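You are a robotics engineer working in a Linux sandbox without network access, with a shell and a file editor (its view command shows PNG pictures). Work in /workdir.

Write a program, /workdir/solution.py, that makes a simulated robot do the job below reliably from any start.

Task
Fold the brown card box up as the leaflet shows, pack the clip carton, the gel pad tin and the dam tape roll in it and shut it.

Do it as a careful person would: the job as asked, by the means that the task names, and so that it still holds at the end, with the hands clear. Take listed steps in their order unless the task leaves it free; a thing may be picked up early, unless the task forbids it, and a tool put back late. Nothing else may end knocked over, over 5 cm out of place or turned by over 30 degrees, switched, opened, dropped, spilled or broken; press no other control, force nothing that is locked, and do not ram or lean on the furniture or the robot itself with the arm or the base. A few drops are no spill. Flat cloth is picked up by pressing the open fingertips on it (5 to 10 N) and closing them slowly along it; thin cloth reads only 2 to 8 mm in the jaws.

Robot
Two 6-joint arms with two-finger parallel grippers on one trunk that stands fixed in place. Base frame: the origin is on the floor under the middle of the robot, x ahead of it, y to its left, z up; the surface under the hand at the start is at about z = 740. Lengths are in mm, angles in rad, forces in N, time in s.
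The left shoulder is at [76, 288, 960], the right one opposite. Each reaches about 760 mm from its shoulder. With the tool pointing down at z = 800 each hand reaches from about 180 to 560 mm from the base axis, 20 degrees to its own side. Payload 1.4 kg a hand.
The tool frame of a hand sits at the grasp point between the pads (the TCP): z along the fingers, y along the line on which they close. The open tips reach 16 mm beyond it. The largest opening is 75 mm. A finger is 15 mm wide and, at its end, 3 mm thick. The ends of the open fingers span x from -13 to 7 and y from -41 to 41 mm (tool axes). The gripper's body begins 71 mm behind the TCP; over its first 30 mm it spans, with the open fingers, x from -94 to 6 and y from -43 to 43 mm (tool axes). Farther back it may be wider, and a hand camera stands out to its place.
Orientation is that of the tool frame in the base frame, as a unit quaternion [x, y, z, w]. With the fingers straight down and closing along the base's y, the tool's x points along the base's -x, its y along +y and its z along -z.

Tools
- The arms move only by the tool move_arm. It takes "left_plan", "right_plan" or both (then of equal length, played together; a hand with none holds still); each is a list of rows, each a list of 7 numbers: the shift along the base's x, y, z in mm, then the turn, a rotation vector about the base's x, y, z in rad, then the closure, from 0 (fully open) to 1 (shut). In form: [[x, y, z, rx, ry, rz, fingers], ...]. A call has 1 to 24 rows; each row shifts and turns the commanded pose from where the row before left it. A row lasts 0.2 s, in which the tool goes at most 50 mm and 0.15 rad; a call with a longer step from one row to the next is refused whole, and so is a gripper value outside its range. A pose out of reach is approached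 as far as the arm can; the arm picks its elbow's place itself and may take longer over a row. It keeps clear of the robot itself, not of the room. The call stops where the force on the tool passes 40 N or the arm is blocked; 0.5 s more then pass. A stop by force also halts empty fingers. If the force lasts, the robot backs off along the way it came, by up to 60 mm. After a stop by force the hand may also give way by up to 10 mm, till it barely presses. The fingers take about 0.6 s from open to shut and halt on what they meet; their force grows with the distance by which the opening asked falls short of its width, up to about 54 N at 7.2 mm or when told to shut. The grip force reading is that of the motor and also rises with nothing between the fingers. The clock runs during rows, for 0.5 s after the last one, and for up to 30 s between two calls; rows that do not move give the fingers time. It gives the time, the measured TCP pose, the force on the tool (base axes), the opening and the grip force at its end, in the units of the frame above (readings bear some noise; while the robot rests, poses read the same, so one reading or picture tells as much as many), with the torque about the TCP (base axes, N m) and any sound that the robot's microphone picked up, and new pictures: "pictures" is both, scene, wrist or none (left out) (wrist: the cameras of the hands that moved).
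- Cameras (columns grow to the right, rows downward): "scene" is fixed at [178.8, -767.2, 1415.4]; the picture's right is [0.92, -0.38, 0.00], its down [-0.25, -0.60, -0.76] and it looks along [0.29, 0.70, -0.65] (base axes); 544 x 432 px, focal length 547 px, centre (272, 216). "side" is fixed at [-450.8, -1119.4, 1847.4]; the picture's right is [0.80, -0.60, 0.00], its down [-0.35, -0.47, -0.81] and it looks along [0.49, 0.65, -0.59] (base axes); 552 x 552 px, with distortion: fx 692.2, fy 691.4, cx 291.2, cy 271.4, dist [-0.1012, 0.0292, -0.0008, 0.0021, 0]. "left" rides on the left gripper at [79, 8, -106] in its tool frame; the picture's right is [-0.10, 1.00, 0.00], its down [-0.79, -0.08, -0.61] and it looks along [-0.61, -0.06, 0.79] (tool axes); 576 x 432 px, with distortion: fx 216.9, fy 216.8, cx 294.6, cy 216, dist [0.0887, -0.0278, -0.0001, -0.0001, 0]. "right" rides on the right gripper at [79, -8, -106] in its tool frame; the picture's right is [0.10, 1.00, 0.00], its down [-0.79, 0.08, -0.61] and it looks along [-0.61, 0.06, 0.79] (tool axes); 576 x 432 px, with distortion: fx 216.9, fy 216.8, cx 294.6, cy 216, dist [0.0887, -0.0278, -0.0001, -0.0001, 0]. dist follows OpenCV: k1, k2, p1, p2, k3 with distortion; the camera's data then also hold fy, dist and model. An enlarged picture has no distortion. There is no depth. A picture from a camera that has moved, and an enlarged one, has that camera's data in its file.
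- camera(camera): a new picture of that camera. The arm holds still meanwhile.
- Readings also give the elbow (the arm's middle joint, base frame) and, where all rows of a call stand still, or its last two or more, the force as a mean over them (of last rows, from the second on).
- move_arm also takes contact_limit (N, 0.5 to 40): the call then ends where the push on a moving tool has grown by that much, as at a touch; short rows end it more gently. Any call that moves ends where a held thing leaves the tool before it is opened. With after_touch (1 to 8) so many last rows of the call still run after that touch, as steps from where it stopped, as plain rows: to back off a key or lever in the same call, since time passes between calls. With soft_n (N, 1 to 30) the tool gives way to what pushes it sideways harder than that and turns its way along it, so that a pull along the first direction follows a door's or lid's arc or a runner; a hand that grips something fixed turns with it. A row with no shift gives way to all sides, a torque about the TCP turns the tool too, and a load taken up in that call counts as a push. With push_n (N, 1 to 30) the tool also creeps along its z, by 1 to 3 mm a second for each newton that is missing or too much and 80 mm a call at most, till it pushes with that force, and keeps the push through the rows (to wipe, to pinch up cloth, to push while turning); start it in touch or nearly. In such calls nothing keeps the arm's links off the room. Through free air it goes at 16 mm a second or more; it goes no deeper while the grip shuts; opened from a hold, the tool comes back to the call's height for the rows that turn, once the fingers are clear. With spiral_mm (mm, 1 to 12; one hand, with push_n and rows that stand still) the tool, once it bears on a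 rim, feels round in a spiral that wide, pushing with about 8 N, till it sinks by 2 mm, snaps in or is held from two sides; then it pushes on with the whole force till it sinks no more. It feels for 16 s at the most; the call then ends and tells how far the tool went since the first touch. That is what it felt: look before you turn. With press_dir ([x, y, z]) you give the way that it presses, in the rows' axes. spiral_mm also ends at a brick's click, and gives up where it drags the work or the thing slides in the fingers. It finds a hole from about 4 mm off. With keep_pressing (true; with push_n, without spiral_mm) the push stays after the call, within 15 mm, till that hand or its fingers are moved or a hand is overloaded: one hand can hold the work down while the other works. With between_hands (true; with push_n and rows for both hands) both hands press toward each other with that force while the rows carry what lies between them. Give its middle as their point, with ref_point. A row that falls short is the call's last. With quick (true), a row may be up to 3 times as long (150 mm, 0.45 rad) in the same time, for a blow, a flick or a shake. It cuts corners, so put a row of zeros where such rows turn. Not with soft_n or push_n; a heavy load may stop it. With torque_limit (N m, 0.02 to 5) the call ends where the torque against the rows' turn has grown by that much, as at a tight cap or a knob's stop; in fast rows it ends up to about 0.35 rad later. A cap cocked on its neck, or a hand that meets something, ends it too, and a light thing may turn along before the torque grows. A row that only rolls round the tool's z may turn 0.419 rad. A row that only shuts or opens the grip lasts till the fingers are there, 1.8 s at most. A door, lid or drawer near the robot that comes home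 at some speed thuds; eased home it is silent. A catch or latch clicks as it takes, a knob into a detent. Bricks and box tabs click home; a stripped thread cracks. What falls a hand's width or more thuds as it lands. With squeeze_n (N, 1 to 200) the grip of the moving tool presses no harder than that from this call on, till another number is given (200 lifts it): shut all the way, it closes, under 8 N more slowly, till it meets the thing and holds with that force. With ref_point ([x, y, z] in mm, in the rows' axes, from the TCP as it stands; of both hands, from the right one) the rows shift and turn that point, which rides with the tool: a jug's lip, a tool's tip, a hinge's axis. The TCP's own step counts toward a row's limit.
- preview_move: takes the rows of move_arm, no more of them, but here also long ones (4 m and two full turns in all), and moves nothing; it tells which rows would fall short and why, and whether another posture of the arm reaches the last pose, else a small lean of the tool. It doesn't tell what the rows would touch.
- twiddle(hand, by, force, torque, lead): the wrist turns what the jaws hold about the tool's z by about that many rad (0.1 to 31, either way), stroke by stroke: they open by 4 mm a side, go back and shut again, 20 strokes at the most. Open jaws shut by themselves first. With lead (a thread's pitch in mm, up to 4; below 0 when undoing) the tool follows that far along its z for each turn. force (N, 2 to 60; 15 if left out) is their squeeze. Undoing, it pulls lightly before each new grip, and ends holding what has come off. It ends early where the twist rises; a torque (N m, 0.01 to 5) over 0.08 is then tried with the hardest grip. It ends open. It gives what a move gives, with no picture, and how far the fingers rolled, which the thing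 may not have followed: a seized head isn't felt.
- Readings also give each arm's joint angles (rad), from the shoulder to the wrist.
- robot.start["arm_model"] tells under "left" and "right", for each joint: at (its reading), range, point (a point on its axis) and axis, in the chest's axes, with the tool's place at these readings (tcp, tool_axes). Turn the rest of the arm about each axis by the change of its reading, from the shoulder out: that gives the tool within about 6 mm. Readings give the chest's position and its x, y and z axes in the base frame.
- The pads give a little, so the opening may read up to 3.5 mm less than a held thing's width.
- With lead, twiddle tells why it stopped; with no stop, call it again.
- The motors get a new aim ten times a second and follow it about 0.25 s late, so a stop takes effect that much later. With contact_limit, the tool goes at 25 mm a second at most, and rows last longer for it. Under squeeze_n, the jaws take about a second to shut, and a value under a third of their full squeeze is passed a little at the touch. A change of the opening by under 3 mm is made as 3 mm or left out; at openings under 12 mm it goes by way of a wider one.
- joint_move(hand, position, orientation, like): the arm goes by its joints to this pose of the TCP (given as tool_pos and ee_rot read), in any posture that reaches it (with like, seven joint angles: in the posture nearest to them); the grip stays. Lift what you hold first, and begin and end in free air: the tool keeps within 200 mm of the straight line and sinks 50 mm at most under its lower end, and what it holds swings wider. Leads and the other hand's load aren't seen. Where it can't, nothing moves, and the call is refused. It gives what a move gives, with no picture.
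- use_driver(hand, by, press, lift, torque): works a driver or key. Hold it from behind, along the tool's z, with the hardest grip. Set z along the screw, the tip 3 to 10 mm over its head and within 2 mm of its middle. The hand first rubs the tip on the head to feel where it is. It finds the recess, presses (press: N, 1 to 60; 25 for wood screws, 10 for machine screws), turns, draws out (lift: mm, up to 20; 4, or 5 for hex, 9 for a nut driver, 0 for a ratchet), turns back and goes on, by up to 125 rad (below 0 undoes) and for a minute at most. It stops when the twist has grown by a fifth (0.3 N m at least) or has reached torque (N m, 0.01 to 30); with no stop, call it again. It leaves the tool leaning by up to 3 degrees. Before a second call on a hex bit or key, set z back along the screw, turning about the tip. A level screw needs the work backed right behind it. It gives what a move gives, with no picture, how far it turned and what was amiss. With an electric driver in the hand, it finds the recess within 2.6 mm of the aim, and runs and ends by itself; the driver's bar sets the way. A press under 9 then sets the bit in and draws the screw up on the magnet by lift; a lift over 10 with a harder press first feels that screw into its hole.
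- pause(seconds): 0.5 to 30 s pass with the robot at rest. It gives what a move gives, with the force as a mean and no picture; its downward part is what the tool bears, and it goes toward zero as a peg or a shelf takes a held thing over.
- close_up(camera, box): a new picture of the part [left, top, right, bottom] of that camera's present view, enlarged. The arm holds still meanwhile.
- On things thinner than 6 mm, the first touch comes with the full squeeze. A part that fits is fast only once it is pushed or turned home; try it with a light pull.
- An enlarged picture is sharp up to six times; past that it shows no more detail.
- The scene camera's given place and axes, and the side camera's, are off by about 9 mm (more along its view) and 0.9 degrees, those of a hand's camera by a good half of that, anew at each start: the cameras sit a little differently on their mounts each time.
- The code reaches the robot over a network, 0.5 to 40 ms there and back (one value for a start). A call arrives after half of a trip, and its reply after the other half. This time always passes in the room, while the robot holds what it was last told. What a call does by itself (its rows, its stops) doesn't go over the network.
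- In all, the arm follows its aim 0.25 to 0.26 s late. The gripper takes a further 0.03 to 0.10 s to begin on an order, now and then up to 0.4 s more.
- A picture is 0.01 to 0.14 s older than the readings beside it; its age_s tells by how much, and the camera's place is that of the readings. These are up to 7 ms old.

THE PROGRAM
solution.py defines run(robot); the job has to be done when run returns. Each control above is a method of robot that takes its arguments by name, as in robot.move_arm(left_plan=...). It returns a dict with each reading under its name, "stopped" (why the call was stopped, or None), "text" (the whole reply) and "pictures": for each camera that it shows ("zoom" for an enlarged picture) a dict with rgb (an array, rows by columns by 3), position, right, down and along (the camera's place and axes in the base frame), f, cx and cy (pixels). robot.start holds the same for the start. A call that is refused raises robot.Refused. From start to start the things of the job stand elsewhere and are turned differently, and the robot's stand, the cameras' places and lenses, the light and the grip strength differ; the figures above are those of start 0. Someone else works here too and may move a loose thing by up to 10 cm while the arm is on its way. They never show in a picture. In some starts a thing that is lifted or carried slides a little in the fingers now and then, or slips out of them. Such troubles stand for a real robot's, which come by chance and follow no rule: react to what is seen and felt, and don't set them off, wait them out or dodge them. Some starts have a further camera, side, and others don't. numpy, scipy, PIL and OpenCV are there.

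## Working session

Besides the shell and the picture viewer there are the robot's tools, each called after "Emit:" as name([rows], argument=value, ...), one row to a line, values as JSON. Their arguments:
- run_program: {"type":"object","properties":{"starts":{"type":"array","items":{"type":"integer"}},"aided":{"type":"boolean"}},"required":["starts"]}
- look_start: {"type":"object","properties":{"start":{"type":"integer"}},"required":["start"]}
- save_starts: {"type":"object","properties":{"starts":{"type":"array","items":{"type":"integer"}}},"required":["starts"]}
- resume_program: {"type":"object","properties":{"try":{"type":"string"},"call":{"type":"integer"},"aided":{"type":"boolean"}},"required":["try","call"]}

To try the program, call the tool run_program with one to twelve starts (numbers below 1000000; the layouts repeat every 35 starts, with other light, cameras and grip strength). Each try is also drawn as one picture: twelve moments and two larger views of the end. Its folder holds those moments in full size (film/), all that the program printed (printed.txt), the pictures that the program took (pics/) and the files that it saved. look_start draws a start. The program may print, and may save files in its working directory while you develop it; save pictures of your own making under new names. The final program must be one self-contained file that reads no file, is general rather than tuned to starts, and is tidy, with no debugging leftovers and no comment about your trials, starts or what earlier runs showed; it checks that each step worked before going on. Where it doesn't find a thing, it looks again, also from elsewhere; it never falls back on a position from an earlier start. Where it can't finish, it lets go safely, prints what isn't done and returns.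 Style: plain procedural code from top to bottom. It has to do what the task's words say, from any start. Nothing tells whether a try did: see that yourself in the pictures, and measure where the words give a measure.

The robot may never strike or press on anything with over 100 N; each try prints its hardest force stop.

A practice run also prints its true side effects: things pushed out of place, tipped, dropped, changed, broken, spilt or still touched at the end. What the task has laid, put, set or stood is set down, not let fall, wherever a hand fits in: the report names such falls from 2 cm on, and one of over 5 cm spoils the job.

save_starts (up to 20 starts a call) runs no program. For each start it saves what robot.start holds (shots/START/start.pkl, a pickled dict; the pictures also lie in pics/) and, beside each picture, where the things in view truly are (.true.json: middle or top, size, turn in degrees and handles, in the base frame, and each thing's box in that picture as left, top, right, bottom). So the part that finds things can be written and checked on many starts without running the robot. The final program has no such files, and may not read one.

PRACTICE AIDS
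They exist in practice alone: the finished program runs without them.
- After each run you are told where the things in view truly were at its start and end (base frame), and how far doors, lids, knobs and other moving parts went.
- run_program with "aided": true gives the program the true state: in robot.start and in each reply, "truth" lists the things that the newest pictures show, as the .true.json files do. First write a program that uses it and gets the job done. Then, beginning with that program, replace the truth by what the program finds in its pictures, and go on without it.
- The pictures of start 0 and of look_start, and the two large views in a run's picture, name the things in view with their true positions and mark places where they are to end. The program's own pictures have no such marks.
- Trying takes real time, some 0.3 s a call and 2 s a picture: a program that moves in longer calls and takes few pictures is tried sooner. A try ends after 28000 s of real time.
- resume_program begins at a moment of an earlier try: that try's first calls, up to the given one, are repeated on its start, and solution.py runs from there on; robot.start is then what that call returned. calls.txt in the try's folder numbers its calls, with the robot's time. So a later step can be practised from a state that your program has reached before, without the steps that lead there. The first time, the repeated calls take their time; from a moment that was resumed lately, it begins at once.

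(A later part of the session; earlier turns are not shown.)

```bash
cd /workdir; cat > t_ls.py <<'EOF'
import pickle, json, numpy as np, glob, cv2
ims=[]
for s in range(20):
    st=pickle.load(open(f'shots/{s}/start.pkl','rb'))
    th={}
    for f in glob.glob(f'shots/{s}/pics/*.true.json'):
        for t in json.load(open(f))['things']: th[t['name']]=t
    b=th['brown card box']
    print(s, list(st['pictures']), 'box',b['centre'],b['size'],b['yaw'], 'scene',st['pictures']['scene']['position'], st['pictures']['scene']['f'], st['left_tool_pos'], st['right_tool_pos'], st['chest position'])
    for n,t in th.items():
        if not n.startswith('brown'): print('      ',n,t['centre'],t['size'],t['yaw'])
    im=st['pictures']['scene']['rgb'].copy()
    cv2.putText(im,str(s),(5,25),0,1,(255,0,0),2)
    ims.append(im)
for k in range(0,20,12):
    sub=ims[k:k+12]
    while len(sub)<12: sub.append(np.zeros_like(ims[0]))
    g=np.vstack([np.hstack(sub[i:i+4]) for i in range(0,12,4)])
    cv2.imwrite(f'pics/scenes{k}.png',g[:,:,::-1])
EOF
python3 t_ls.py
```

```text
0 ['scene', 'right', 'left', 'side'] box [493.0, -165.0, 741.0] [173.0, 138.0, 3.0] -3.0 scene [ 178.8 -767.2 1415.4] 546.7 [325.5, 75.2, 952.8] [343.5, -191.6, 951.7] [0.2, 0.1, 960.0]
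       clip carton [290.0, 75.0, 750.0] [70.0, 45.0, 21.0] 175.0
       gel pad tin [468.0, -421.0, 749.0] [51.0, 51.0, 19.0] 92.0
       dam tape roll [348.0, 253.0, 749.0] [54.0, 54.0, 18.0] -4.0
1 ['scene', 'right', 'left', 'side'] box [490.0, -55.0, 741.0] [173.0, 138.0, 3.0] 110.0 scene [ 144.   166.8 1781.3] 487.5 [297.6, 397.2, 949.3] [312.5, -241.5, 973.8] [-0.1, 0.1, 960.0]
       clip carton [336.0, -298.0, 750.0] [70.0, 45.0, 21.0] 6.0
       gel pad tin [553.0, -365.0, 749.0] [51.0, 51.0, 19.0] -60.0
       dam tape roll [309.0, 32.0, 749.0] [54.0, 54.0, 18.0] 104.0
2 ['scene', 'right', 'left', 'side'] box [410.0, 40.0, 741.0] [173.0, 138.0, 3.0] -60.0 scene [ 466.5 -214.6 1765.4] 422.2 [313.1, 111.6, 992.6] [354.6, -169.8, 952.3] [0.2, -0.0, 960.0]
       clip carton [284.0, -246.0, 750.0] [70.0, 45.0, 21.0] -103.0
       gel pad tin [396.0, -265.0, 749.0] [51.0, 51.0, 19.0] -176.0
       dam tape roll [381.0, 395.0, 749.0] [54.0, 54.0, 18.0] 132.0
3 ['scene', 'right', 'left', 'side'] box [315.0, 111.0, 741.0] [173.0, 138.0, 3.0] -98.0 scene [ 107.9  -94.  1785.1] 511.6 [317.1, 235.7, 1022.0] [268.8, -31.6, 952.5] [0.1, 0.1, 959.9]
       clip carton [367.0, -286.0, 750.0] [70.0, 45.0, 21.0] -19.0
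       gel pad tin [457.0, -133.0, 749.0] [51.0, 51.0, 19.0] -148.0
       dam tape roll [415.0, 521.0, 749.0] [54.0, 54.0, 18.0] -67.0
4 ['scene', 'right', 'left', 'side'] box [457.0, 44.0, 741.0] [173.0, 138.0, 3.0] -97.0 scene [ 328.5 -224.3 1791. ] 497.6 [319.1, 97.9, 951.6] [259.3, -464.7, 991.4] [0.0, 0.0, 960.0]
       clip carton [474.0, -180.0, 750.0] [70.0, 45.0, 21.0] 127.0
       gel pad tin [388.0, -222.0, 749.0] [51.0, 51.0, 19.0] 89.0
       dam tape roll [564.0, 239.0, 749.0] [54.0, 54.0, 18.0] 42.0
5 ['scene', 'right', 'left', 'side'] box [402.0, 100.0, 741.0] [173.0, 138.0, 3.0] -120.0 scene [ 302.4 -253.9 1790.9] 532.0 [298.4, 149.8, 1009.4] [281.8, -435.4, 985.9] [-0.0, -0.1, 959.9]
       clip carton [648.0, -156.0, 750.0] [70.0, 45.0, 21.0] -27.0
       gel pad tin [537.0, -195.0, 749.0] [51.0, 51.0, 19.0] -24.0
       dam tape roll [524.0, 415.0, 749.0] [54.0, 54.0, 18.0] -78.0
6 ['scene', 'right', 'left', 'side'] box [500.0, -35.0, 741.0] [173.0, 138.0, 3.0] -135.0 scene [ 403.3 -328.6 1766.1] 405.0 [254.5, 96.9, 1000.7] [320.5, -228.6, 951.5] [0.0, -0.0, 959.9]
       clip carton [419.0, -306.0, 750.0] [70.0, 45.0, 21.0] 60.0
       gel pad tin [429.0, -201.0, 749.0] [51.0, 51.0, 19.0] -110.0
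       dam tape roll [456.0, 244.0, 749.0] [54.0, 54.0, 18.0] -59.0
7 ['scene', 'right', 'left', 'side'] box [429.0, 87.0, 741.0] [173.0, 138.0, 3.0] -108.0 scene [ 350.1  -95.5 1731.3] 465.0 [350.5, 183.2, 950.5] [318.8, -98.3, 951.1] [0.0, 0.1, 960.1]
       clip carton [501.0, -139.0, 750.0] [70.0, 45.0, 21.0] 42.0
       gel pad tin [424.0, -242.0, 749.0] [51.0, 51.0, 19.0] -121.0
       dam tape roll [474.0, 362.0, 749.0] [54.0, 54.0, 18.0] 108.0
8 ['scene', 'right', 'left', 'side'] box [404.0, 41.0, 741.0] [173.0, 138.0, 3.0] -71.0 scene [ 326.9 -108.3 1700.2] 415.5 [288.0, 167.3, 988.0] [313.2, -110.0, 989.6] [-0.2, -0.0, 960.2]
       clip carton [456.0, -155.0, 750.0] [70.0, 45.0, 21.0] -144.0
       gel pad tin [574.0, -188.0, 749.0] [51.0, 51.0, 19.0] -108.0
       dam tape roll [463.0, 340.0, 749.0] [54.0, 54.0, 18.0] 59.0
9 ['scene', 'right', 'left', 'side'] box [475.0, -27.0, 741.0] [173.0, 138.0, 3.0] -26.0 scene [ 340.1  123.2 1779.7] 323.2 [321.6, 93.3, 952.2] [383.3, -218.7, 951.8] [0.1, 0.1, 960.0]
       clip carton [362.0, -280.0, 750.0] [70.0, 45.0, 21.0] -78.0
       gel pad tin [541.0, -247.0, 749.0] [51.0, 51.0, 19.0] -145.0
       dam tape roll [461.0, 353.0, 749.0] [54.0, 54.0, 18.0] -136.0
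10 ['scene', 'right', 'left', 'side'] box [294.0, 112.0, 741.0] [173.0, 138.0, 3.0] -95.0 scene [ 130.1 -311.7 2041. ] 593.5 [340.9, 198.0, 950.6] [262.8, -64.3, 1012.3] [0.1, -0.1, 960.1]
       clip carton [276.0, -170.0, 750.0] [70.0, 45.0, 21.0] 13.0
       gel pad tin [395.0, -113.0, 749.0] [51.0, 51.0, 19.0] -55.0
       dam tape roll [415.0, 322.0, 749.0] [54.0, 54.0, 18.0] -111.0
11 ['scene', 'right', 'left', 'side'] box [423.0, 109.0, 741.0] [173.0, 138.0, 3.0] 142.0 scene [ 343.7  -29.2 1811.5] 515.1 [308.3, 127.4, 1001.6] [314.6, -105.7, 952.1] [0.1, -0.1, 960.2]
       clip carton [511.0, -243.0, 750.0] [70.0, 45.0, 21.0] -114.0
       gel pad tin [402.0, -232.0, 749.0] [51.0, 51.0, 19.0] -41.0
       dam tape roll [304.0, 317.0, 749.0] [54.0, 54.0, 18.0] 80.0
12 ['scene', 'right', 'left', 'side'] box [316.0, -39.0, 741.0] [173.0, 138.0, 3.0] -86.0 scene [ 284.6  -50.2 1783.3] 441.3 [266.2, 52.7, 953.0] [292.8, -263.0, 1012.7] [0.2, -0.1, 960.1]
       clip carton [433.0, -305.0, 750.0] [70.0, 45.0, 21.0] 31.0
       gel pad tin [323.0, -341.0, 749.0] [51.0, 51.0, 19.0] -97.0
       dam tape roll [405.0, 160.0, 749.0] [54.0, 54.0, 18.0] -166.0
13 ['scene', 'right', 'left', 'side'] box [456.0, 141.0, 741.0] [173.0, 138.0, 3.0] 84.0 scene [ 277.3  -98.7 1755. ] 372.3 [354.0, 176.0, 951.6] [258.9, -86.0, 995.6] [0.2, 0.2, 960.0]
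       clip carton [330.0, -236.0, 750.0] [70.0, 45.0, 21.0] 161.0
       gel pad tin [520.0, -215.0, 749.0] [51.0, 51.0, 19.0] -19.0
       dam tape roll [468.0, 349.0, 749.0] [54.0, 54.0, 18.0] -128.0
14 ['scene', 'right', 'left', 'side'] box [460.0, 130.0, 741.0] [173.0, 138.0, 3.0] -118.0 scene [ 381.6   27.3 1887.2] 402.9 [308.3, 247.0, 970.9] [292.0, -417.6, 947.9] [0.0, 0.0, 960.0]
       clip carton [472.0, -173.0, 750.0] [70.0, 45.0, 21.0] -13.0
       gel pad tin [486.0, -73.0, 749.0] [51.0, 51.0, 19.0] -130.0
       dam tape roll [595.0, 521.0, 749.0] [54.0, 54.0, 18.0] 22.0
15 ['scene', 'right', 'left', 'side'] box [396.0, 35.0, 741.0] [173.0, 138.0, 3.0] -13.0 scene [  -7.4    8.5 1770.4] 504.3 [360.2, 163.3, 952.9] [300.5, -142.3, 1021.7] [0.0, -0.2, 960.1]
       clip carton [259.0, -199.0, 750.0] [70.0, 45.0, 21.0] -35.0
       gel pad tin [375.0, -267.0, 749.0] [51.0, 51.0, 19.0] 139.0
       dam tape roll [257.0, 340.0, 749.0] [54.0, 54.0, 18.0] -87.0
16 ['scene', 'right', 'left', 'side'] box [349.0, 143.0, 741.0] [173.0, 138.0, 3.0] 40.0 scene [ 206.3  -12.9 1794.7] 385.6 [313.9, 241.8, 950.9] [321.8, -88.6, 952.5] [0.2, 0.0, 960.1]
       clip carton [301.0, -193.0, 750.0] [70.0, 45.0, 21.0] -133.0
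       gel pad tin [235.0, -85.0, 749.0] [51.0, 51.0, 19.0] 164.0
       dam tape roll [433.0, 307.0, 749.0] [54.0, 54.0, 18.0] 164.0
17 ['scene', 'right', 'left', 'side'] box [334.0, 4.0, 741.0] [173.0, 138.0, 3.0] -71.0 scene [ 359.6 -139.8 1764.4] 455.1 [305.2, 135.4, 972.7] [377.4, -225.6, 951.1] [0.0, 0.0, 959.9]
       clip carton [494.0, -256.0, 750.0] [70.0, 45.0, 21.0] -28.0
       gel pad tin [508.0, -153.0, 749.0] [51.0, 51.0, 19.0] -114.0
       dam tape roll [376.0, 270.0, 749.0] [54.0, 54.0, 18.0] 173.0
18 ['scene', 'right', 'left', 'side'] box [344.0, -63.0, 741.0] [173.0, 138.0, 3.0] -92.0 scene [ 277.1 -411.5 1710.9] 491.9 [273.2, -3.4, 953.1] [284.3, -272.9, 950.1] [-0.1, -0.1, 960.1]
       clip carton [225.0, -287.0, 750.0] [70.0, 45.0, 21.0] 121.0
       gel pad tin [321.0, -286.0, 749.0] [51.0, 51.0, 19.0] -89.0
       dam tape roll [230.0, 146.0, 749.0] [54.0, 54.0, 18.0] -112.0
19 ['scene', 'right', 'left', 'side'] box [461.0, 2.0, 741.0] [173.0, 138.0, 3.0] -178.0 scene [ 500.7  -38.5 1800.1] 391.1 [324.4, 74.6, 953.1] [360.9, -250.0, 951.5] [-0.1, -0.1, 960.0]
       clip carton [331.0, -407.0, 750.0] [70.0, 45.0, 21.0] 138.0
       gel pad tin [306.0, -292.0, 749.0] [51.0, 51.0, 19.0] 158.0
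       dam tape roll [437.0, 249.0, 749.0] [54.0, 54.0, 18.0] -169.0
```

View /workdir/pics/scenes0.png

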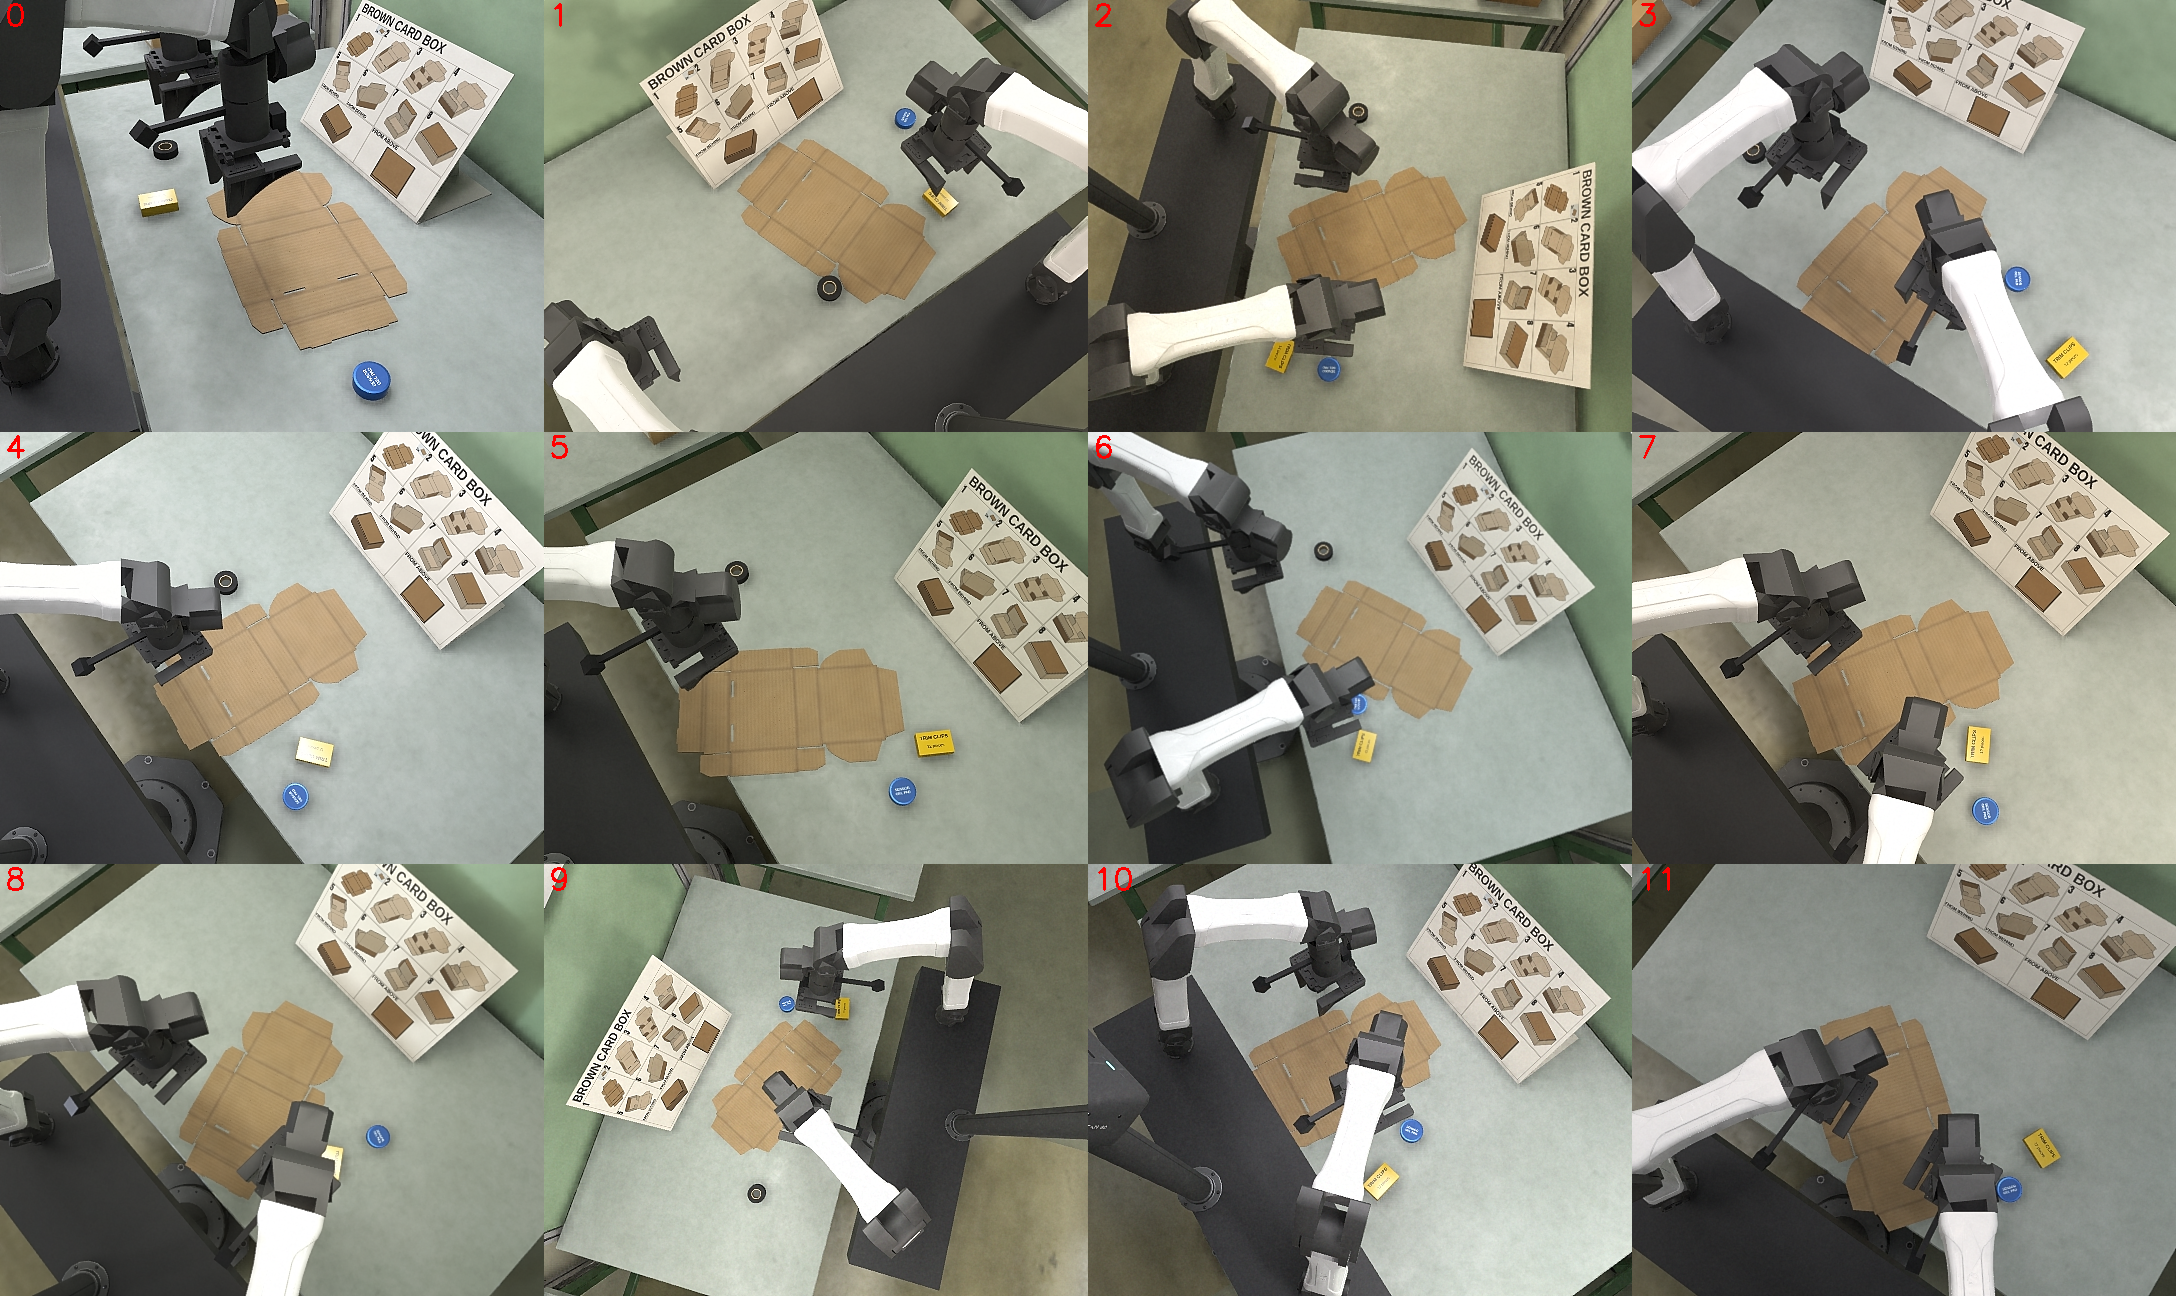

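View /workdir/pics/scenes12.png

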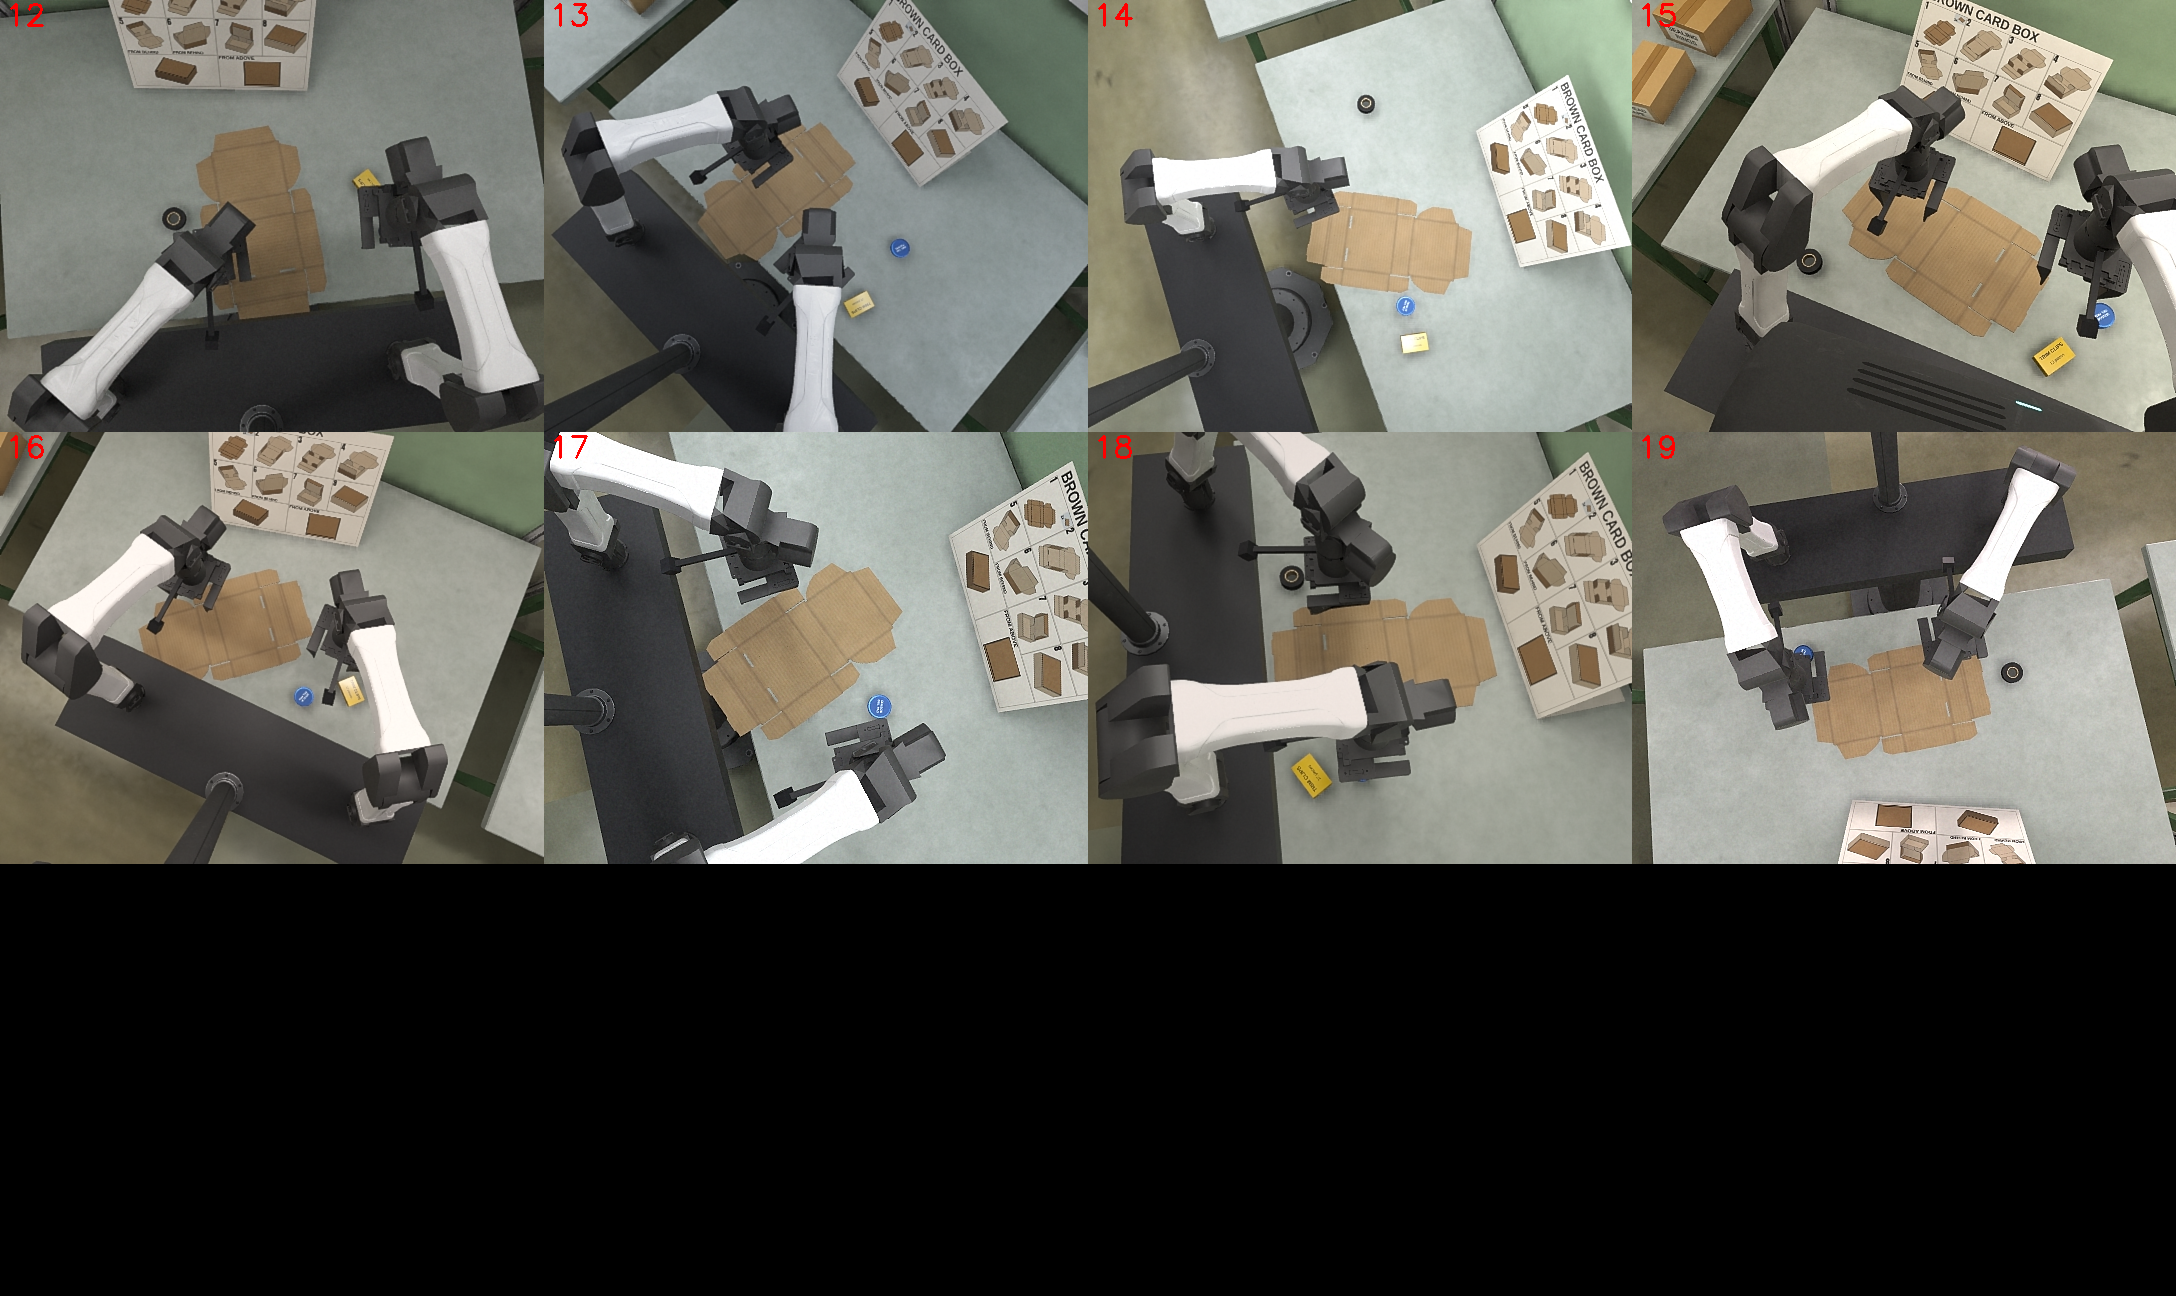

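```bash
cd /workdir; python3 --version; which gcc g++ cc clang; python3 -c "
import pkgutil; print(sorted(m.name for m in pkgutil.iter_modules() if 'site-packages' in str(m.module_finder) or 'dist-packages' in str(m.module_finder)))"; free -g; df -h /workdir
cat > t_ls2.py <<'EOF'
import pickle, json, numpy as np, glob, cv2
acc={}
for s in range(23):
    th={}
    for f in glob.glob(f'shots/{s}/pics/*.true.json'):
        for t in json.load(open(f))['things']: th[t['name']]=t
    b=th['brown card box']
    c=np.array(b['centre']); 
    # yaw from lid flap pivot & inner wall pivot
    try:
        d=np.array(th['brown card box lid flap']['pivot'])-np.array(th['brown card box inner wall']['pivot'])
        a=np.arctan2(d[1],d[0])-np.pi/2
    except KeyError: a=np.radians(b['yaw'])
    R=np.array([[np.cos(a),-np.sin(a),0],[np.sin(a),np.cos(a),0],[0,0,1]])
    for n,t in th.items():
        if 'pivot' in t:
            acc.setdefault(n,[]).append(np.r_[R.T@(np.array(t['pivot'])-c),R.T@(np.array(t['centre'])-c),R.T@np.array(t['axis'])])
np.set_printoptions(precision=1,suppress=True,linewidth=200)
for n,v in acc.items():
    v=np.array(v); print(n,len(v),v.mean(0),v.std(0).max().round(1))
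EOF
python3 t_ls2.py
```

```text
Python 3.13.15
['OpenGL', 'PIL', 'absl', 'etils', 'fsspec', 'glfw', 'importlib_resources', 'mujoco', 'numpy', 'scipy', 'typing_extensions', 'zipp']
               total        used        free      shared  buff/cache   available
Mem:               3           0           3           0           0           3
Swap:              0           0           0
Filesystem      Size  Used Avail Use% Mounted on
/dev/vda        252G  1.5G   80G   2% /
brown card box left side 22 [ -86.5    0.2    0.  -111.2    0.2    0.     0.     1.     0. ] 0.5
brown card box left front ear 19 [-111.8  -65.5    0.  -111.   -94.8    0.    -1.    -0.     0. ] 0.6
brown card box left lid wing 16 [ -81.9  182.4    0.  -100.3  185.5    0.     0.     1.     0. ] 0.9
brown card box left back ear 20 [-111.6   65.8    0.  -111.    93.3    0.     1.    -0.     0. ] 0.5
brown card box front wall 20 [ -0.2 -69.    0.   -0.1 -93.8   0.   -1.    0.    0. ] 0.5
brown card box wall top 18 [  -0.2 -118.     0.    -0.  -121.5    0.    -1.    -0.     0. ] 0.6
brown card box lid flap 8 [  0.3 246.1   0.    0.3 266.5   0.    1.   -0.    0. ] 1.3
brown card box lid 15 [  0.  118.3   0.    0.2 182.5   0.    1.   -0.    0. ] 1.0
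brown card box inner wall 18 [  -0.1 -124.9    0.    -0.  -149.1    0.    -1.    -0.     0. ] 0.5
brown card box back wall 23 [-0.1 69.2  0.   0.  93.9  0.   1.  -0.   0. ] 0.5
brown card box right side 23 [ 86.5   0.1   0.  111.2   0.1   0.   -0.   -1.    0. ] 0.6
brown card box right lid wing 11 [ 82.3 182.4   0.  100.6 185.2   0.   -0.   -1.    0. ] 1.1
brown card box right back ear 21 [111.8  65.7   0.  110.9  93.3   0.    1.    0.    0. ] 0.7
brown card box right front ear 19 [111.7 -65.7   0.  111.  -95.    0.   -1.   -0.    0. ] 0.6which: no gcc in (/usr/local/sbin:/usr/local/bin:/usr/sbin:/usr/bin:/sbin:/bin)
which: no g++ in (/usr/local/sbin:/usr/local/bin:/usr/sbin:/usr/bin:/sbin:/bin)
which: no cc in (/usr/local/sbin:/usr/local/bin:/usr/sbin:/usr/bin:/sbin:/bin)
which: no clang in (/usr/local/sbin:/usr/local/bin:/usr/sbin:/usr/bin:/sbin:/bin)
```

```bash
cd /workdir; python3 -c "
import mujoco; print(mujoco.__version__)"; for b in osmesa egl; do MUJOCO_GL=$b python3 -c "
import mujoco
m=mujoco.MjModel.from_xml_string('<mujoco><worldbody><geom size=\"1\"/></worldbody></mujoco>')
r=mujoco.Renderer(m,100,100); print('ok')" 2>&1 | tail -1; done
cat > solution.py <<'EOF'
import numpy as np, os, time, pickle
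from scipy.spatial.transform import Rotation as Rot
np.set_printoptions(precision=2,suppress=True,linewidth=200)
def show(r,tag,h='right'):
    print(tag, r['clock'], r[h+'_tool_pos'], np.degrees((Rot.from_quat(r[h+'_ee_rot'])*Rot.from_quat([0,1,0,0]).inv()).as_rotvec()), r[h+'_ft_force'], r[h+'_width'], r['stopped'])
def run(robot):
    print(os.getcwd(), os.listdir('.'))
    r=robot.start; show(r,'start')
    for i in range(3):
        r=robot.move_arm(right_plan=[[0,0,0,0,0,0,0]]); show(r,'zero')
    print(r['text'])
    for i in range(4):
        r=robot.move_arm(right_plan=[[0,-2,0,0,0,0,0]]); show(r,'y-2')
    for i in range(4):
        r=robot.move_arm(right_plan=[[0,2,0,0,0,0,0]]); show(r,'y+2')
    for i in range(4):
        r=robot.move_arm(right_plan=[[0,0,2,0,0,0,0]]); show(r,'z+2')
    for i in range(4):
        r=robot.move_arm(right_plan=[[0,0,-2,0,0,0,0]]); show(r,'z-2')
    for i in range(4):
        r=robot.move_arm(right_plan=[[2,0,0,0,0,0,0]]); show(r,'x+2')
    for i in range(4):
        r=robot.move_arm(right_plan=[[-2,0,0,0,0,0,0]]); show(r,'x-2')
    r=robot.move_arm(right_plan=[[0,-40,0,0,0,0,0]]*6,left_plan=[[0,40,0,0,0,0,0]]*6,pictures='scene'); show(r,'y-240'); show(r,'y+240','left')
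    r=robot.move_arm(right_plan=[[0,0,0,0,0,0,0]]); show(r,'zero')
    print(robot.preview_move(right_plan=[[400,0,0,0,0,0,0]])['text'])
    for bx in ([120,140,270,260],[220,140,370,260],[120,230,270,350],[220,230,370,350],[120,320,270,432],[120,130,400,390]):
        robot.close_up(camera='scene',box=bx)
EOF
```

```text
3.10.0
AttributeError: 'NoneType' object has no attribute 'glGetError'
AttributeError: 'NoneType' object has no attribute 'eglQueryString'
```

Emit:
run_program(starts=[7], aided=true)

```text
start 7: the program ran to its end; ended at 23 s after 36 calls; force stops 0; side effects: none; picture: runs/004_start7/film.png
truly, at the start (base frame, mm): brown card box middle [429.0, 87.0, 741.0], turned -108.0 degrees; clip carton middle [501.0, -139.0, 750.0], turned 42.0 degrees; brown card box inside top [431.0, 86.0, 743.0], turned -108.0 degrees; gel pad tin middle [424.0, -242.0, 749.0], turned -121.0 degrees; dam tape roll middle [474.0, 362.0, 749.0], turned 108.0 degrees; brown card box left front ear middle [373.0, 222.0, 741.0], turned to -0.0 degrees (shut 90.0, open 0.0); brown card box front wall middle [340.0, 116.0, 741.0], turned to -0.0 degrees (shut 90.0, open 0.0); brown card box wall top middle [314.0, 125.0, 741.0], turned to -0.0 degrees (shut 90.0, open 0.0); brown card box inner wall middle [287.0, 133.0, 741.0], turned to -0.0 degrees (shut 90.0, open 0.0); brown card box right front ear middle [304.0, 11.0, 741.0], turned to -0.0 degrees (shut 90.0, open 0.0); brown card box right side middle [395.0, -19.0, 741.0], turned to 0.0 degrees (shut 90.0, open 0.0); brown card box left side middle [464.0, 192.0, 741.0], turned to 0.0 degrees (shut 90.0, open 0.0); brown card box right back ear middle [483.0, -48.0, 741.0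], turned to 0.0 degrees (shut 90.0, open 0.0); brown card box left back ear middle [552.0, 163.0, 741.0], turned to 0.0 degrees (shut 90.0, open 0.0); brown card box back wall middle [518.0, 58.0, 741.0], turned to -0.0 degrees (shut 90.0, open 0.0); brown card box right lid wing middle [574.0, -66.0, 741.0], turned to 0.0 degrees (shut 90.0, open 0.0)
truly, at the end (base frame, mm): brown card box middle [429.0, 87.0, 741.0], turned -108.0 degrees; clip carton middle [501.0, -139.0, 750.0], turned 42.0 degrees; brown card box inside top [431.0, 86.0, 743.0], turned -108.0 degrees; gel pad tin middle [424.0, -242.0, 749.0], turned -121.0 degrees; dam tape roll middle [474.0, 362.0, 749.0], turned 108.0 degrees; brown card box left front ear middle [373.0, 222.0, 741.0], turned to -0.0 degrees (shut 90.0, open 0.0); brown card box left side middle [464.0, 192.0, 741.0], turned to 0.0 degrees (shut 90.0, open 0.0); brown card box inner wall middle [287.0, 133.0, 741.0], turned to -0.0 degrees (shut 90.0, open 0.0); brown card box wall top middle [314.0, 125.0, 741.0], turned to -0.0 degrees (shut 90.0, open 0.0); brown card box front wall middle [340.0, 116.0, 741.0], turned to -0.0 degrees (shut 90.0, open 0.0); brown card box right side middle [395.0, -19.0, 741.0], turned to 0.0 degrees (shut 90.0, open 0.0); brown card box right back ear middle [483.0, -48.0, 741.0], turned to 0.0 degrees (shut 90.0, open 0.0); brown card box left back ear middle [552.0, 163.0, 741.0], turned to 0.0 degrees (shut 90.0, open 0.0); brown card box right front ear middle [304.0, 11.0, 741.0], turned to -0.0 degrees (shut 90.0, open 0.0); brown card box right lid wing middle [574.0, -66.0, 741.0], turned to 0.0 degrees (shut 90.0, open 0.0)
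truly, parts that move: brown card box left front ear turns from 90 (shut) to 0 (open) degrees: -0 at the start, -0 to -0 on the way, -0 at the end; brown card box front wall turns from 90 (shut) to 0 (open) degrees: -0 at the start, -0 to -0 on the way, -0 at the end; brown card box wall top turns from 90 (shut) to 0 (open) degrees: -0 at the start, -0 to -0 on the way, -0 at the end; brown card box inner wall turns from 90 (shut) to 0 (open) degrees: -0 at the start, -0 to -0 on the way, -0 at the end; brown card box right front ear turns from 90 (shut) to 0 (open) degrees: -0 at the start, -0 to -0 on the way, -0 at the end; brown card box right side turns from 90 (shut) to 0 (open) degrees: 0 at the start, 0 to 0 on the way, 0 at the end; brown card box left side turns from 90 (shut) to 0 (open) degrees: 0 at the start, 0 to 0 on the way, 0 at the end; brown card box right back ear turns from 90 (shut) to 0 (open) degrees: 0 at the start, 0 to 0 on the way, 0 at the end
bow: [151.8, -237.9, 1208.0]
right joints allow a turn about the tool's z of: [1.396, -2.793]
chest position: [0.0, 0.1, 960.1]
chest axes: [[1.0, 0.0, 0.0], [0.0, 1.0, 0.0], [0.0, 0.0, 1.0]]
y-2 3.0 [319.0, -98.8, 951.1] [ 0.   -0.46  0.57] [1.9, 1.5, 1.9] 75.1 None
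y-2 3.8 [319.2, -99.3, 950.8] [ 0.   -0.46  0.57] [1.9, 3.1, 1.5] 75.1 None
y-2 4.5 [319.9, -101.0, 950.7] [-0.11 -0.46  0.46] [3.3, 3.7, 2.2] 75.1 None
y-2 5.2 [319.1, -102.9, 949.1] [-0.34 -0.23  0.57] [3.8, 3.4, 2.1] 75.1 None
y+2 6.0 [319.1, -103.0, 949.1] [-0.34 -0.11  0.57] [2.8, 1.9, 1.1] 75.1 None
y+2 6.7 [318.8, -102.6, 949.1] [-0.34 -0.11  0.69] [2.1, 1.0, 0.3] 75.1 None
y+2 7.4 [318.2, -101.9, 949.4] [-0.23 -0.11  0.8 ] [-0.4, -0.3, -0.9] 75.1 None
y+2 8.2 [318.0, -101.6, 949.5] [-0.23 -0.11  0.92] [-0.4, -2.2, -1.2] 75.1 None
z+2 8.9 [317.8, -101.5, 949.6] [-0.23 -0.11  0.92] [-2.7, -2.6, -2.4] 75.1 None
z+2 9.6 [318.4, -101.0, 950.8] [-0.23 -0.23  0.92] [-3.9, -2.8, -3.5] 75.1 None
z+2 10.3 [319.0, -100.6, 953.6] [-0.23 -0.34  0.92] [-2.5, -3.0, -2.7] 75.1 None
z+2 11.1 [318.1, -101.3, 954.4] [-0.34 -0.11  0.92] [-3.7, -2.3, -2.3] 75.1 None
z-2 11.8 [318.0, -101.3, 954.4] [-0.34 -0.11  0.92] [-2.3, -2.4, -1.3] 75.1 None
z-2 12.5 [317.8, -100.7, 954.4] [-0.34 -0.11  0.92] [-0.6, -0.9, -1.6] 75.1 None
z-2 13.3 [317.9, -100.6, 954.3] [-0.23 -0.23  0.92] [1.3, -0.4, 0.6] 75.1 None
z-2 14.0 [318.9, -100.0, 954.0] [-0.11 -0.34  0.92] [2.4, 0.8, 1.6] 75.1 None
x+2 14.8 [319.2, -100.0, 953.9] [-0.11 -0.34  0.8 ] [0.2, -0.9, 0.9] 75.1 None
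x+2 15.5 [319.4, -100.1, 953.8] [-0.11 -0.34  0.8 ] [-2.1, -2.7, -0.9] 75.1 None
x+2 16.2 [320.1, -100.8, 953.4] [-0.11 -0.34  0.69] [-4.6, -3.4, -1.9] 75.1 None
x+2 16.9 [321.5, -100.3, 952.7] [-0.23 -0.34  0.57] [-5.6, -4.2, -2.9] 75.1 None
x-2 17.7 [321.5, -100.2, 952.7] [-0.23 -0.34  0.57] [-3.7, -2.2, -1.8] 75.1 None
x-2 18.4 [321.1, -99.8, 952.9] [-0.11 -0.34  0.69] [-0.4, -0.4, 0.3] 75.1 None
x-2 19.1 [320.7, -99.3, 952.9] [-0.11 -0.34  0.8 ] [0.7, -0.3, 0.6] 75.1 None
x-2 19.8 [320.3, -98.9, 952.7] [-0.11 -0.46  0.92] [3.7, 2.3, 2.4] 75.1 None
y-240 21.6 [319.0, -335.2, 949.4] [-0.69  0.46 -1.72] [3.9, -1.6, 1.1] 75.1 None
y+240 21.6 [348.3, 421.1, 949.9] [ 1.37 -0.46  1.83] [-6.0, -2.3, -2.5] 75.1 None
zero 22.3 [318.7, -337.9, 949.3] [-0.46  0.34  0.34] [3.1, -0.1, 0.6] 75.1 None
right hand would fall short: row 1 (row 1: joint 4 at its end (1 is at the shoulder); short by 239.0 mm and 0.0 rad; no clear posture reaches the last pose from here)
```

```bash
cd /workdir; head -32 runs/004_start7/printed.txt; cat runs/004_start7/calls.txt | tail -12; ls runs/004_start7/pics
```

```text
/workdir/runs/004_start7 ['.link', 'solution.py', 'printed.txt', 'pics']
start 0.0 [318.8, -98.3, 951.1] [ 0.   -0.46  0.69] [-0.7, 0.4, -0.2] 75.1 None
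zero 0.8 [318.7, -98.3, 951.1] [ 0.   -0.46  0.69] [0.3, 0.4, -1.0] 75.1 None
zero 1.6 [318.7, -98.3, 951.1] [ 0.   -0.46  0.69] [-0.3, 0.1, -0.9] 75.1 None
zero 2.3 [318.7, -98.3, 951.1] [ 0.   -0.46  0.69] [0.1, 0.3, -0.9] 75.1 None
clock: 2.3
left_tool_pos: [350.6, 183.2, 950.5]
left_ee_rot: [0.003, 1.0, 0.004, 0.003]
left_ft_force: [0.4, 0.3, 0.7]
left_mean force: [0.32, -0.15, 0.14]
left_wrist_torque: [-0.01, -0.01, 0.02]
left_width: 75.1
left_grasp_force: 0.0
left_joint angles: [0.342, 0.318, 0.0, 1.571, 1.251, 1.581, 0.337]
left_elbow: [157.0, 265.9, 1211.0]
right_tool_pos: [318.7, -98.3, 951.1]
right_ee_rot: [-0.006, 1.0, 0.0, 0.004]
right_ft_force: [0.1, 0.3, -0.9]
right_mean force: [0.06, 0.36, -0.08]
right_wrist_torque: [-0.04, 0.0, 0.0]
right_width: 75.1
right_grasp_force: 0.1
right_joint angles: [0.592, 0.351, 0.0, 1.525, 1.258, 1.576, 0.579]
right_elbow: [151.8, -237.9, 1208.0]
right joints allow a turn about the tool's z of: [1.396, -2.793]
chest position: [0.0, 0.1, 960.1]
chest axes: [[1.0, 0.0, 0.0], [0.0, 1.0, 0.0], [0.0, 0.0, 1.0]]
y-2 3.0 [319.0, -98.8, 951.1] [ 0.   -0.46  0.57] [1.9, 1.5, 1.9] 75.1 None
y-2 3.8 [319.2, -99.3, 950.8] [ 0.   -0.46  0.57] [1.9, 3.1, 1.5] 75.1 None
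y-2 4.5 [319.9, -101.0, 950.7] [-0.11 -0.46  0.46] [3.3, 3.7, 2.2] 75.1 None
y-2 5.2 [319.1, -102.9, 949.1] [-0.34 -0.23  0.57] [3.8, 3.4, 2.1] 75.1 None
y+2 6.0 [319.1, -103.0, 949.1] [-0.34 -0.11  0.57] [2.8, 1.9, 1.1] 75.1 None
25 18.4 s move_arm
26 19.1 s move_arm
27 19.8 s move_arm
28 21.6 s move_arm
29 22.3 s move_arm
30 22.3 s preview_move
31 22.4 s close_up
32 22.4 s close_up
33 22.4 s close_up
34 22.4 s close_up
35 22.5 s close_up
36 22.5 s close_up
000_left.json
000_left.png
000_right.json
000_right.png
000_scene.json
000_scene.png
000_side.json
000_side.png
031_scene.json
031_scene.png
034_zoom.json
034_zoom.png
035_zoom.json
035_zoom.png
036_zoom.json
036_zoom.png
037_zoom.json
037_zoom.png
038_zoom.json
038_zoom.png
039_zoom.json
039_zoom.png
```

View /workdir/runs/004_start7/film.png

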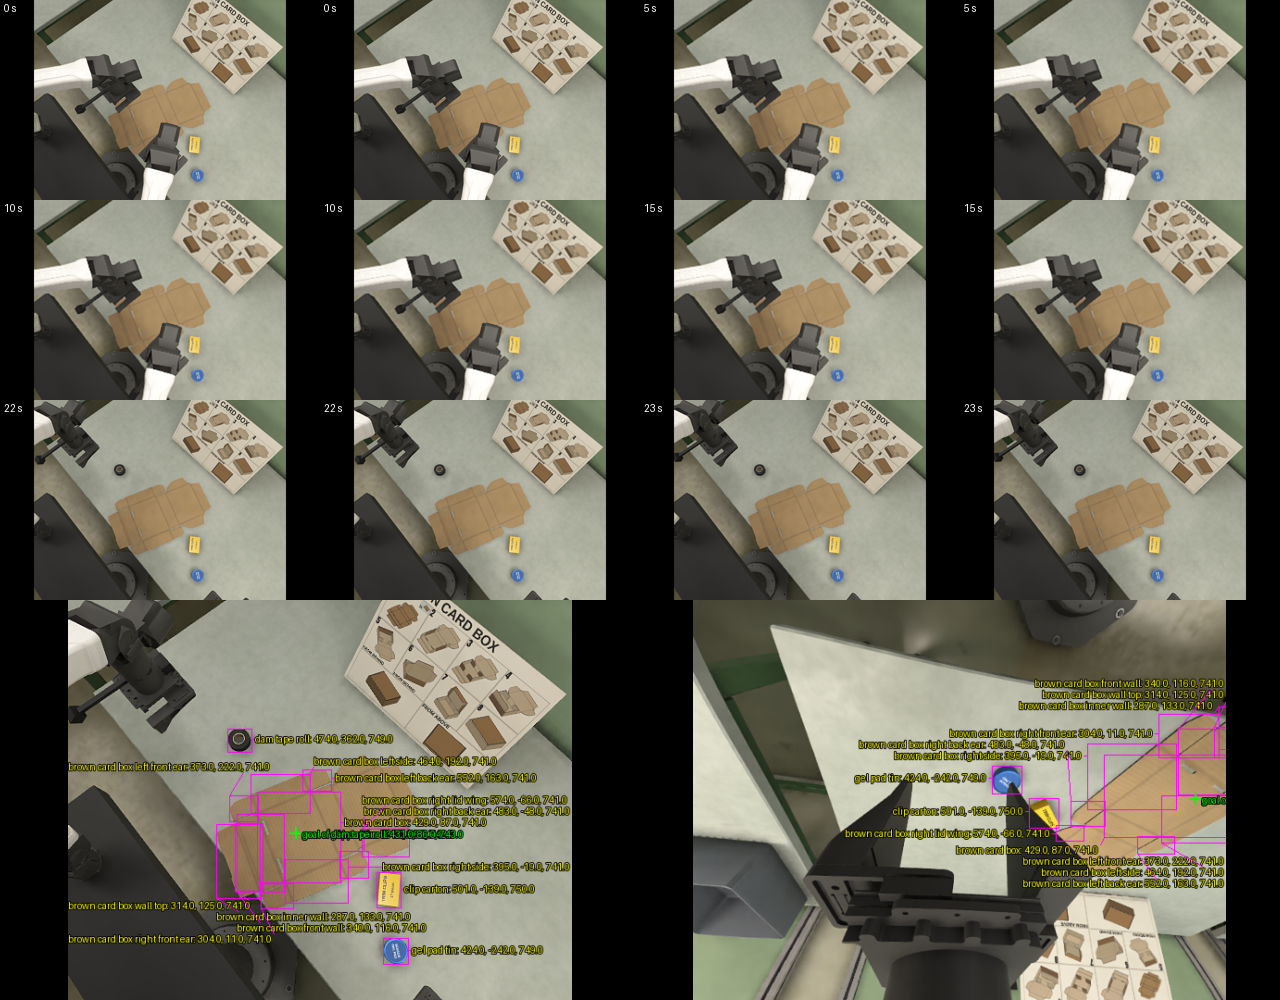

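```bash
cd /workdir; cat > dv.py <<'EOF'
import json, numpy as np, cv2
np.set_printoptions(precision=2,suppress=True,linewidth=200)
def loadpic(path):
    c=json.load(open(path+'.json')); c={k:(np.array(v) if isinstance(v,list) else v) for k,v in c.items()}
    c['rgb']=cv2.imread(path+'.png')[:,:,::-1].copy(); return c
def proj(c,P):
    P=np.asarray(P,float); d=P-c['position']
    z=d@c['along']; x=d@c['right']/z; y=d@c['down']/z
    if 'dist' in c:
        k1,k2,p1,p2,k3=c['dist']; r2=x*x+y*y; s=1+k1*r2+k2*r2*r2+k3*r2**3
        x,y=x*s+2*p1*x*y+p2*(r2+2*x*x), y*s+p1*(r2+2*y*y)+2*p2*x*y
    return np.stack([c['f']*x+c['cx'],c.get('fy',c['f'])*y+c['cy']],-1)
def rect(c,o,yaw,xr,yr,s,z=743):
    xs=np.arange(xr[0],xr[1],1/s); ys=np.arange(yr[1],yr[0],-1/s)
    X,Y=np.meshgrid(xs,ys); ca,sa=np.cos(yaw),np.sin(yaw)
    P=np.stack([o[0]+ca*X-sa*Y,o[1]+sa*X+ca*Y,np.full_like(X,z)],-1)
    uv=(proj(c,P)-0.5).astype(np.float32)
    im=cv2.remap(c['rgb'],uv[...,0],uv[...,1],cv2.INTER_CUBIC)
    m=(uv[...,0]>=0)&(uv[...,1]>=0)&(uv[...,0]<c['rgb'].shape[1]-1)&(uv[...,1]<c['rgb'].shape[0]-1)
    return im,m
def save(name,im): cv2.imwrite('/workdir/pics/'+name+'.png',np.ascontiguousarray(im[:,:,::-1]))
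EOF
cat > t1.py <<'EOF'
from dv import *
out=None
for k in (39,38,37,36,35,34):
    c=loadpic(f'runs/004_start7/pics/0{k}_zoom')
    im,m=rect(c,(429,87),np.radians(-108),(-160,160),(-200,310),3)
    if out is None: out=im
    else: out[m]=im[m]
save('rect',np.rot90(out))
EOF
python3 t1.py
```

```text
(no output)
```

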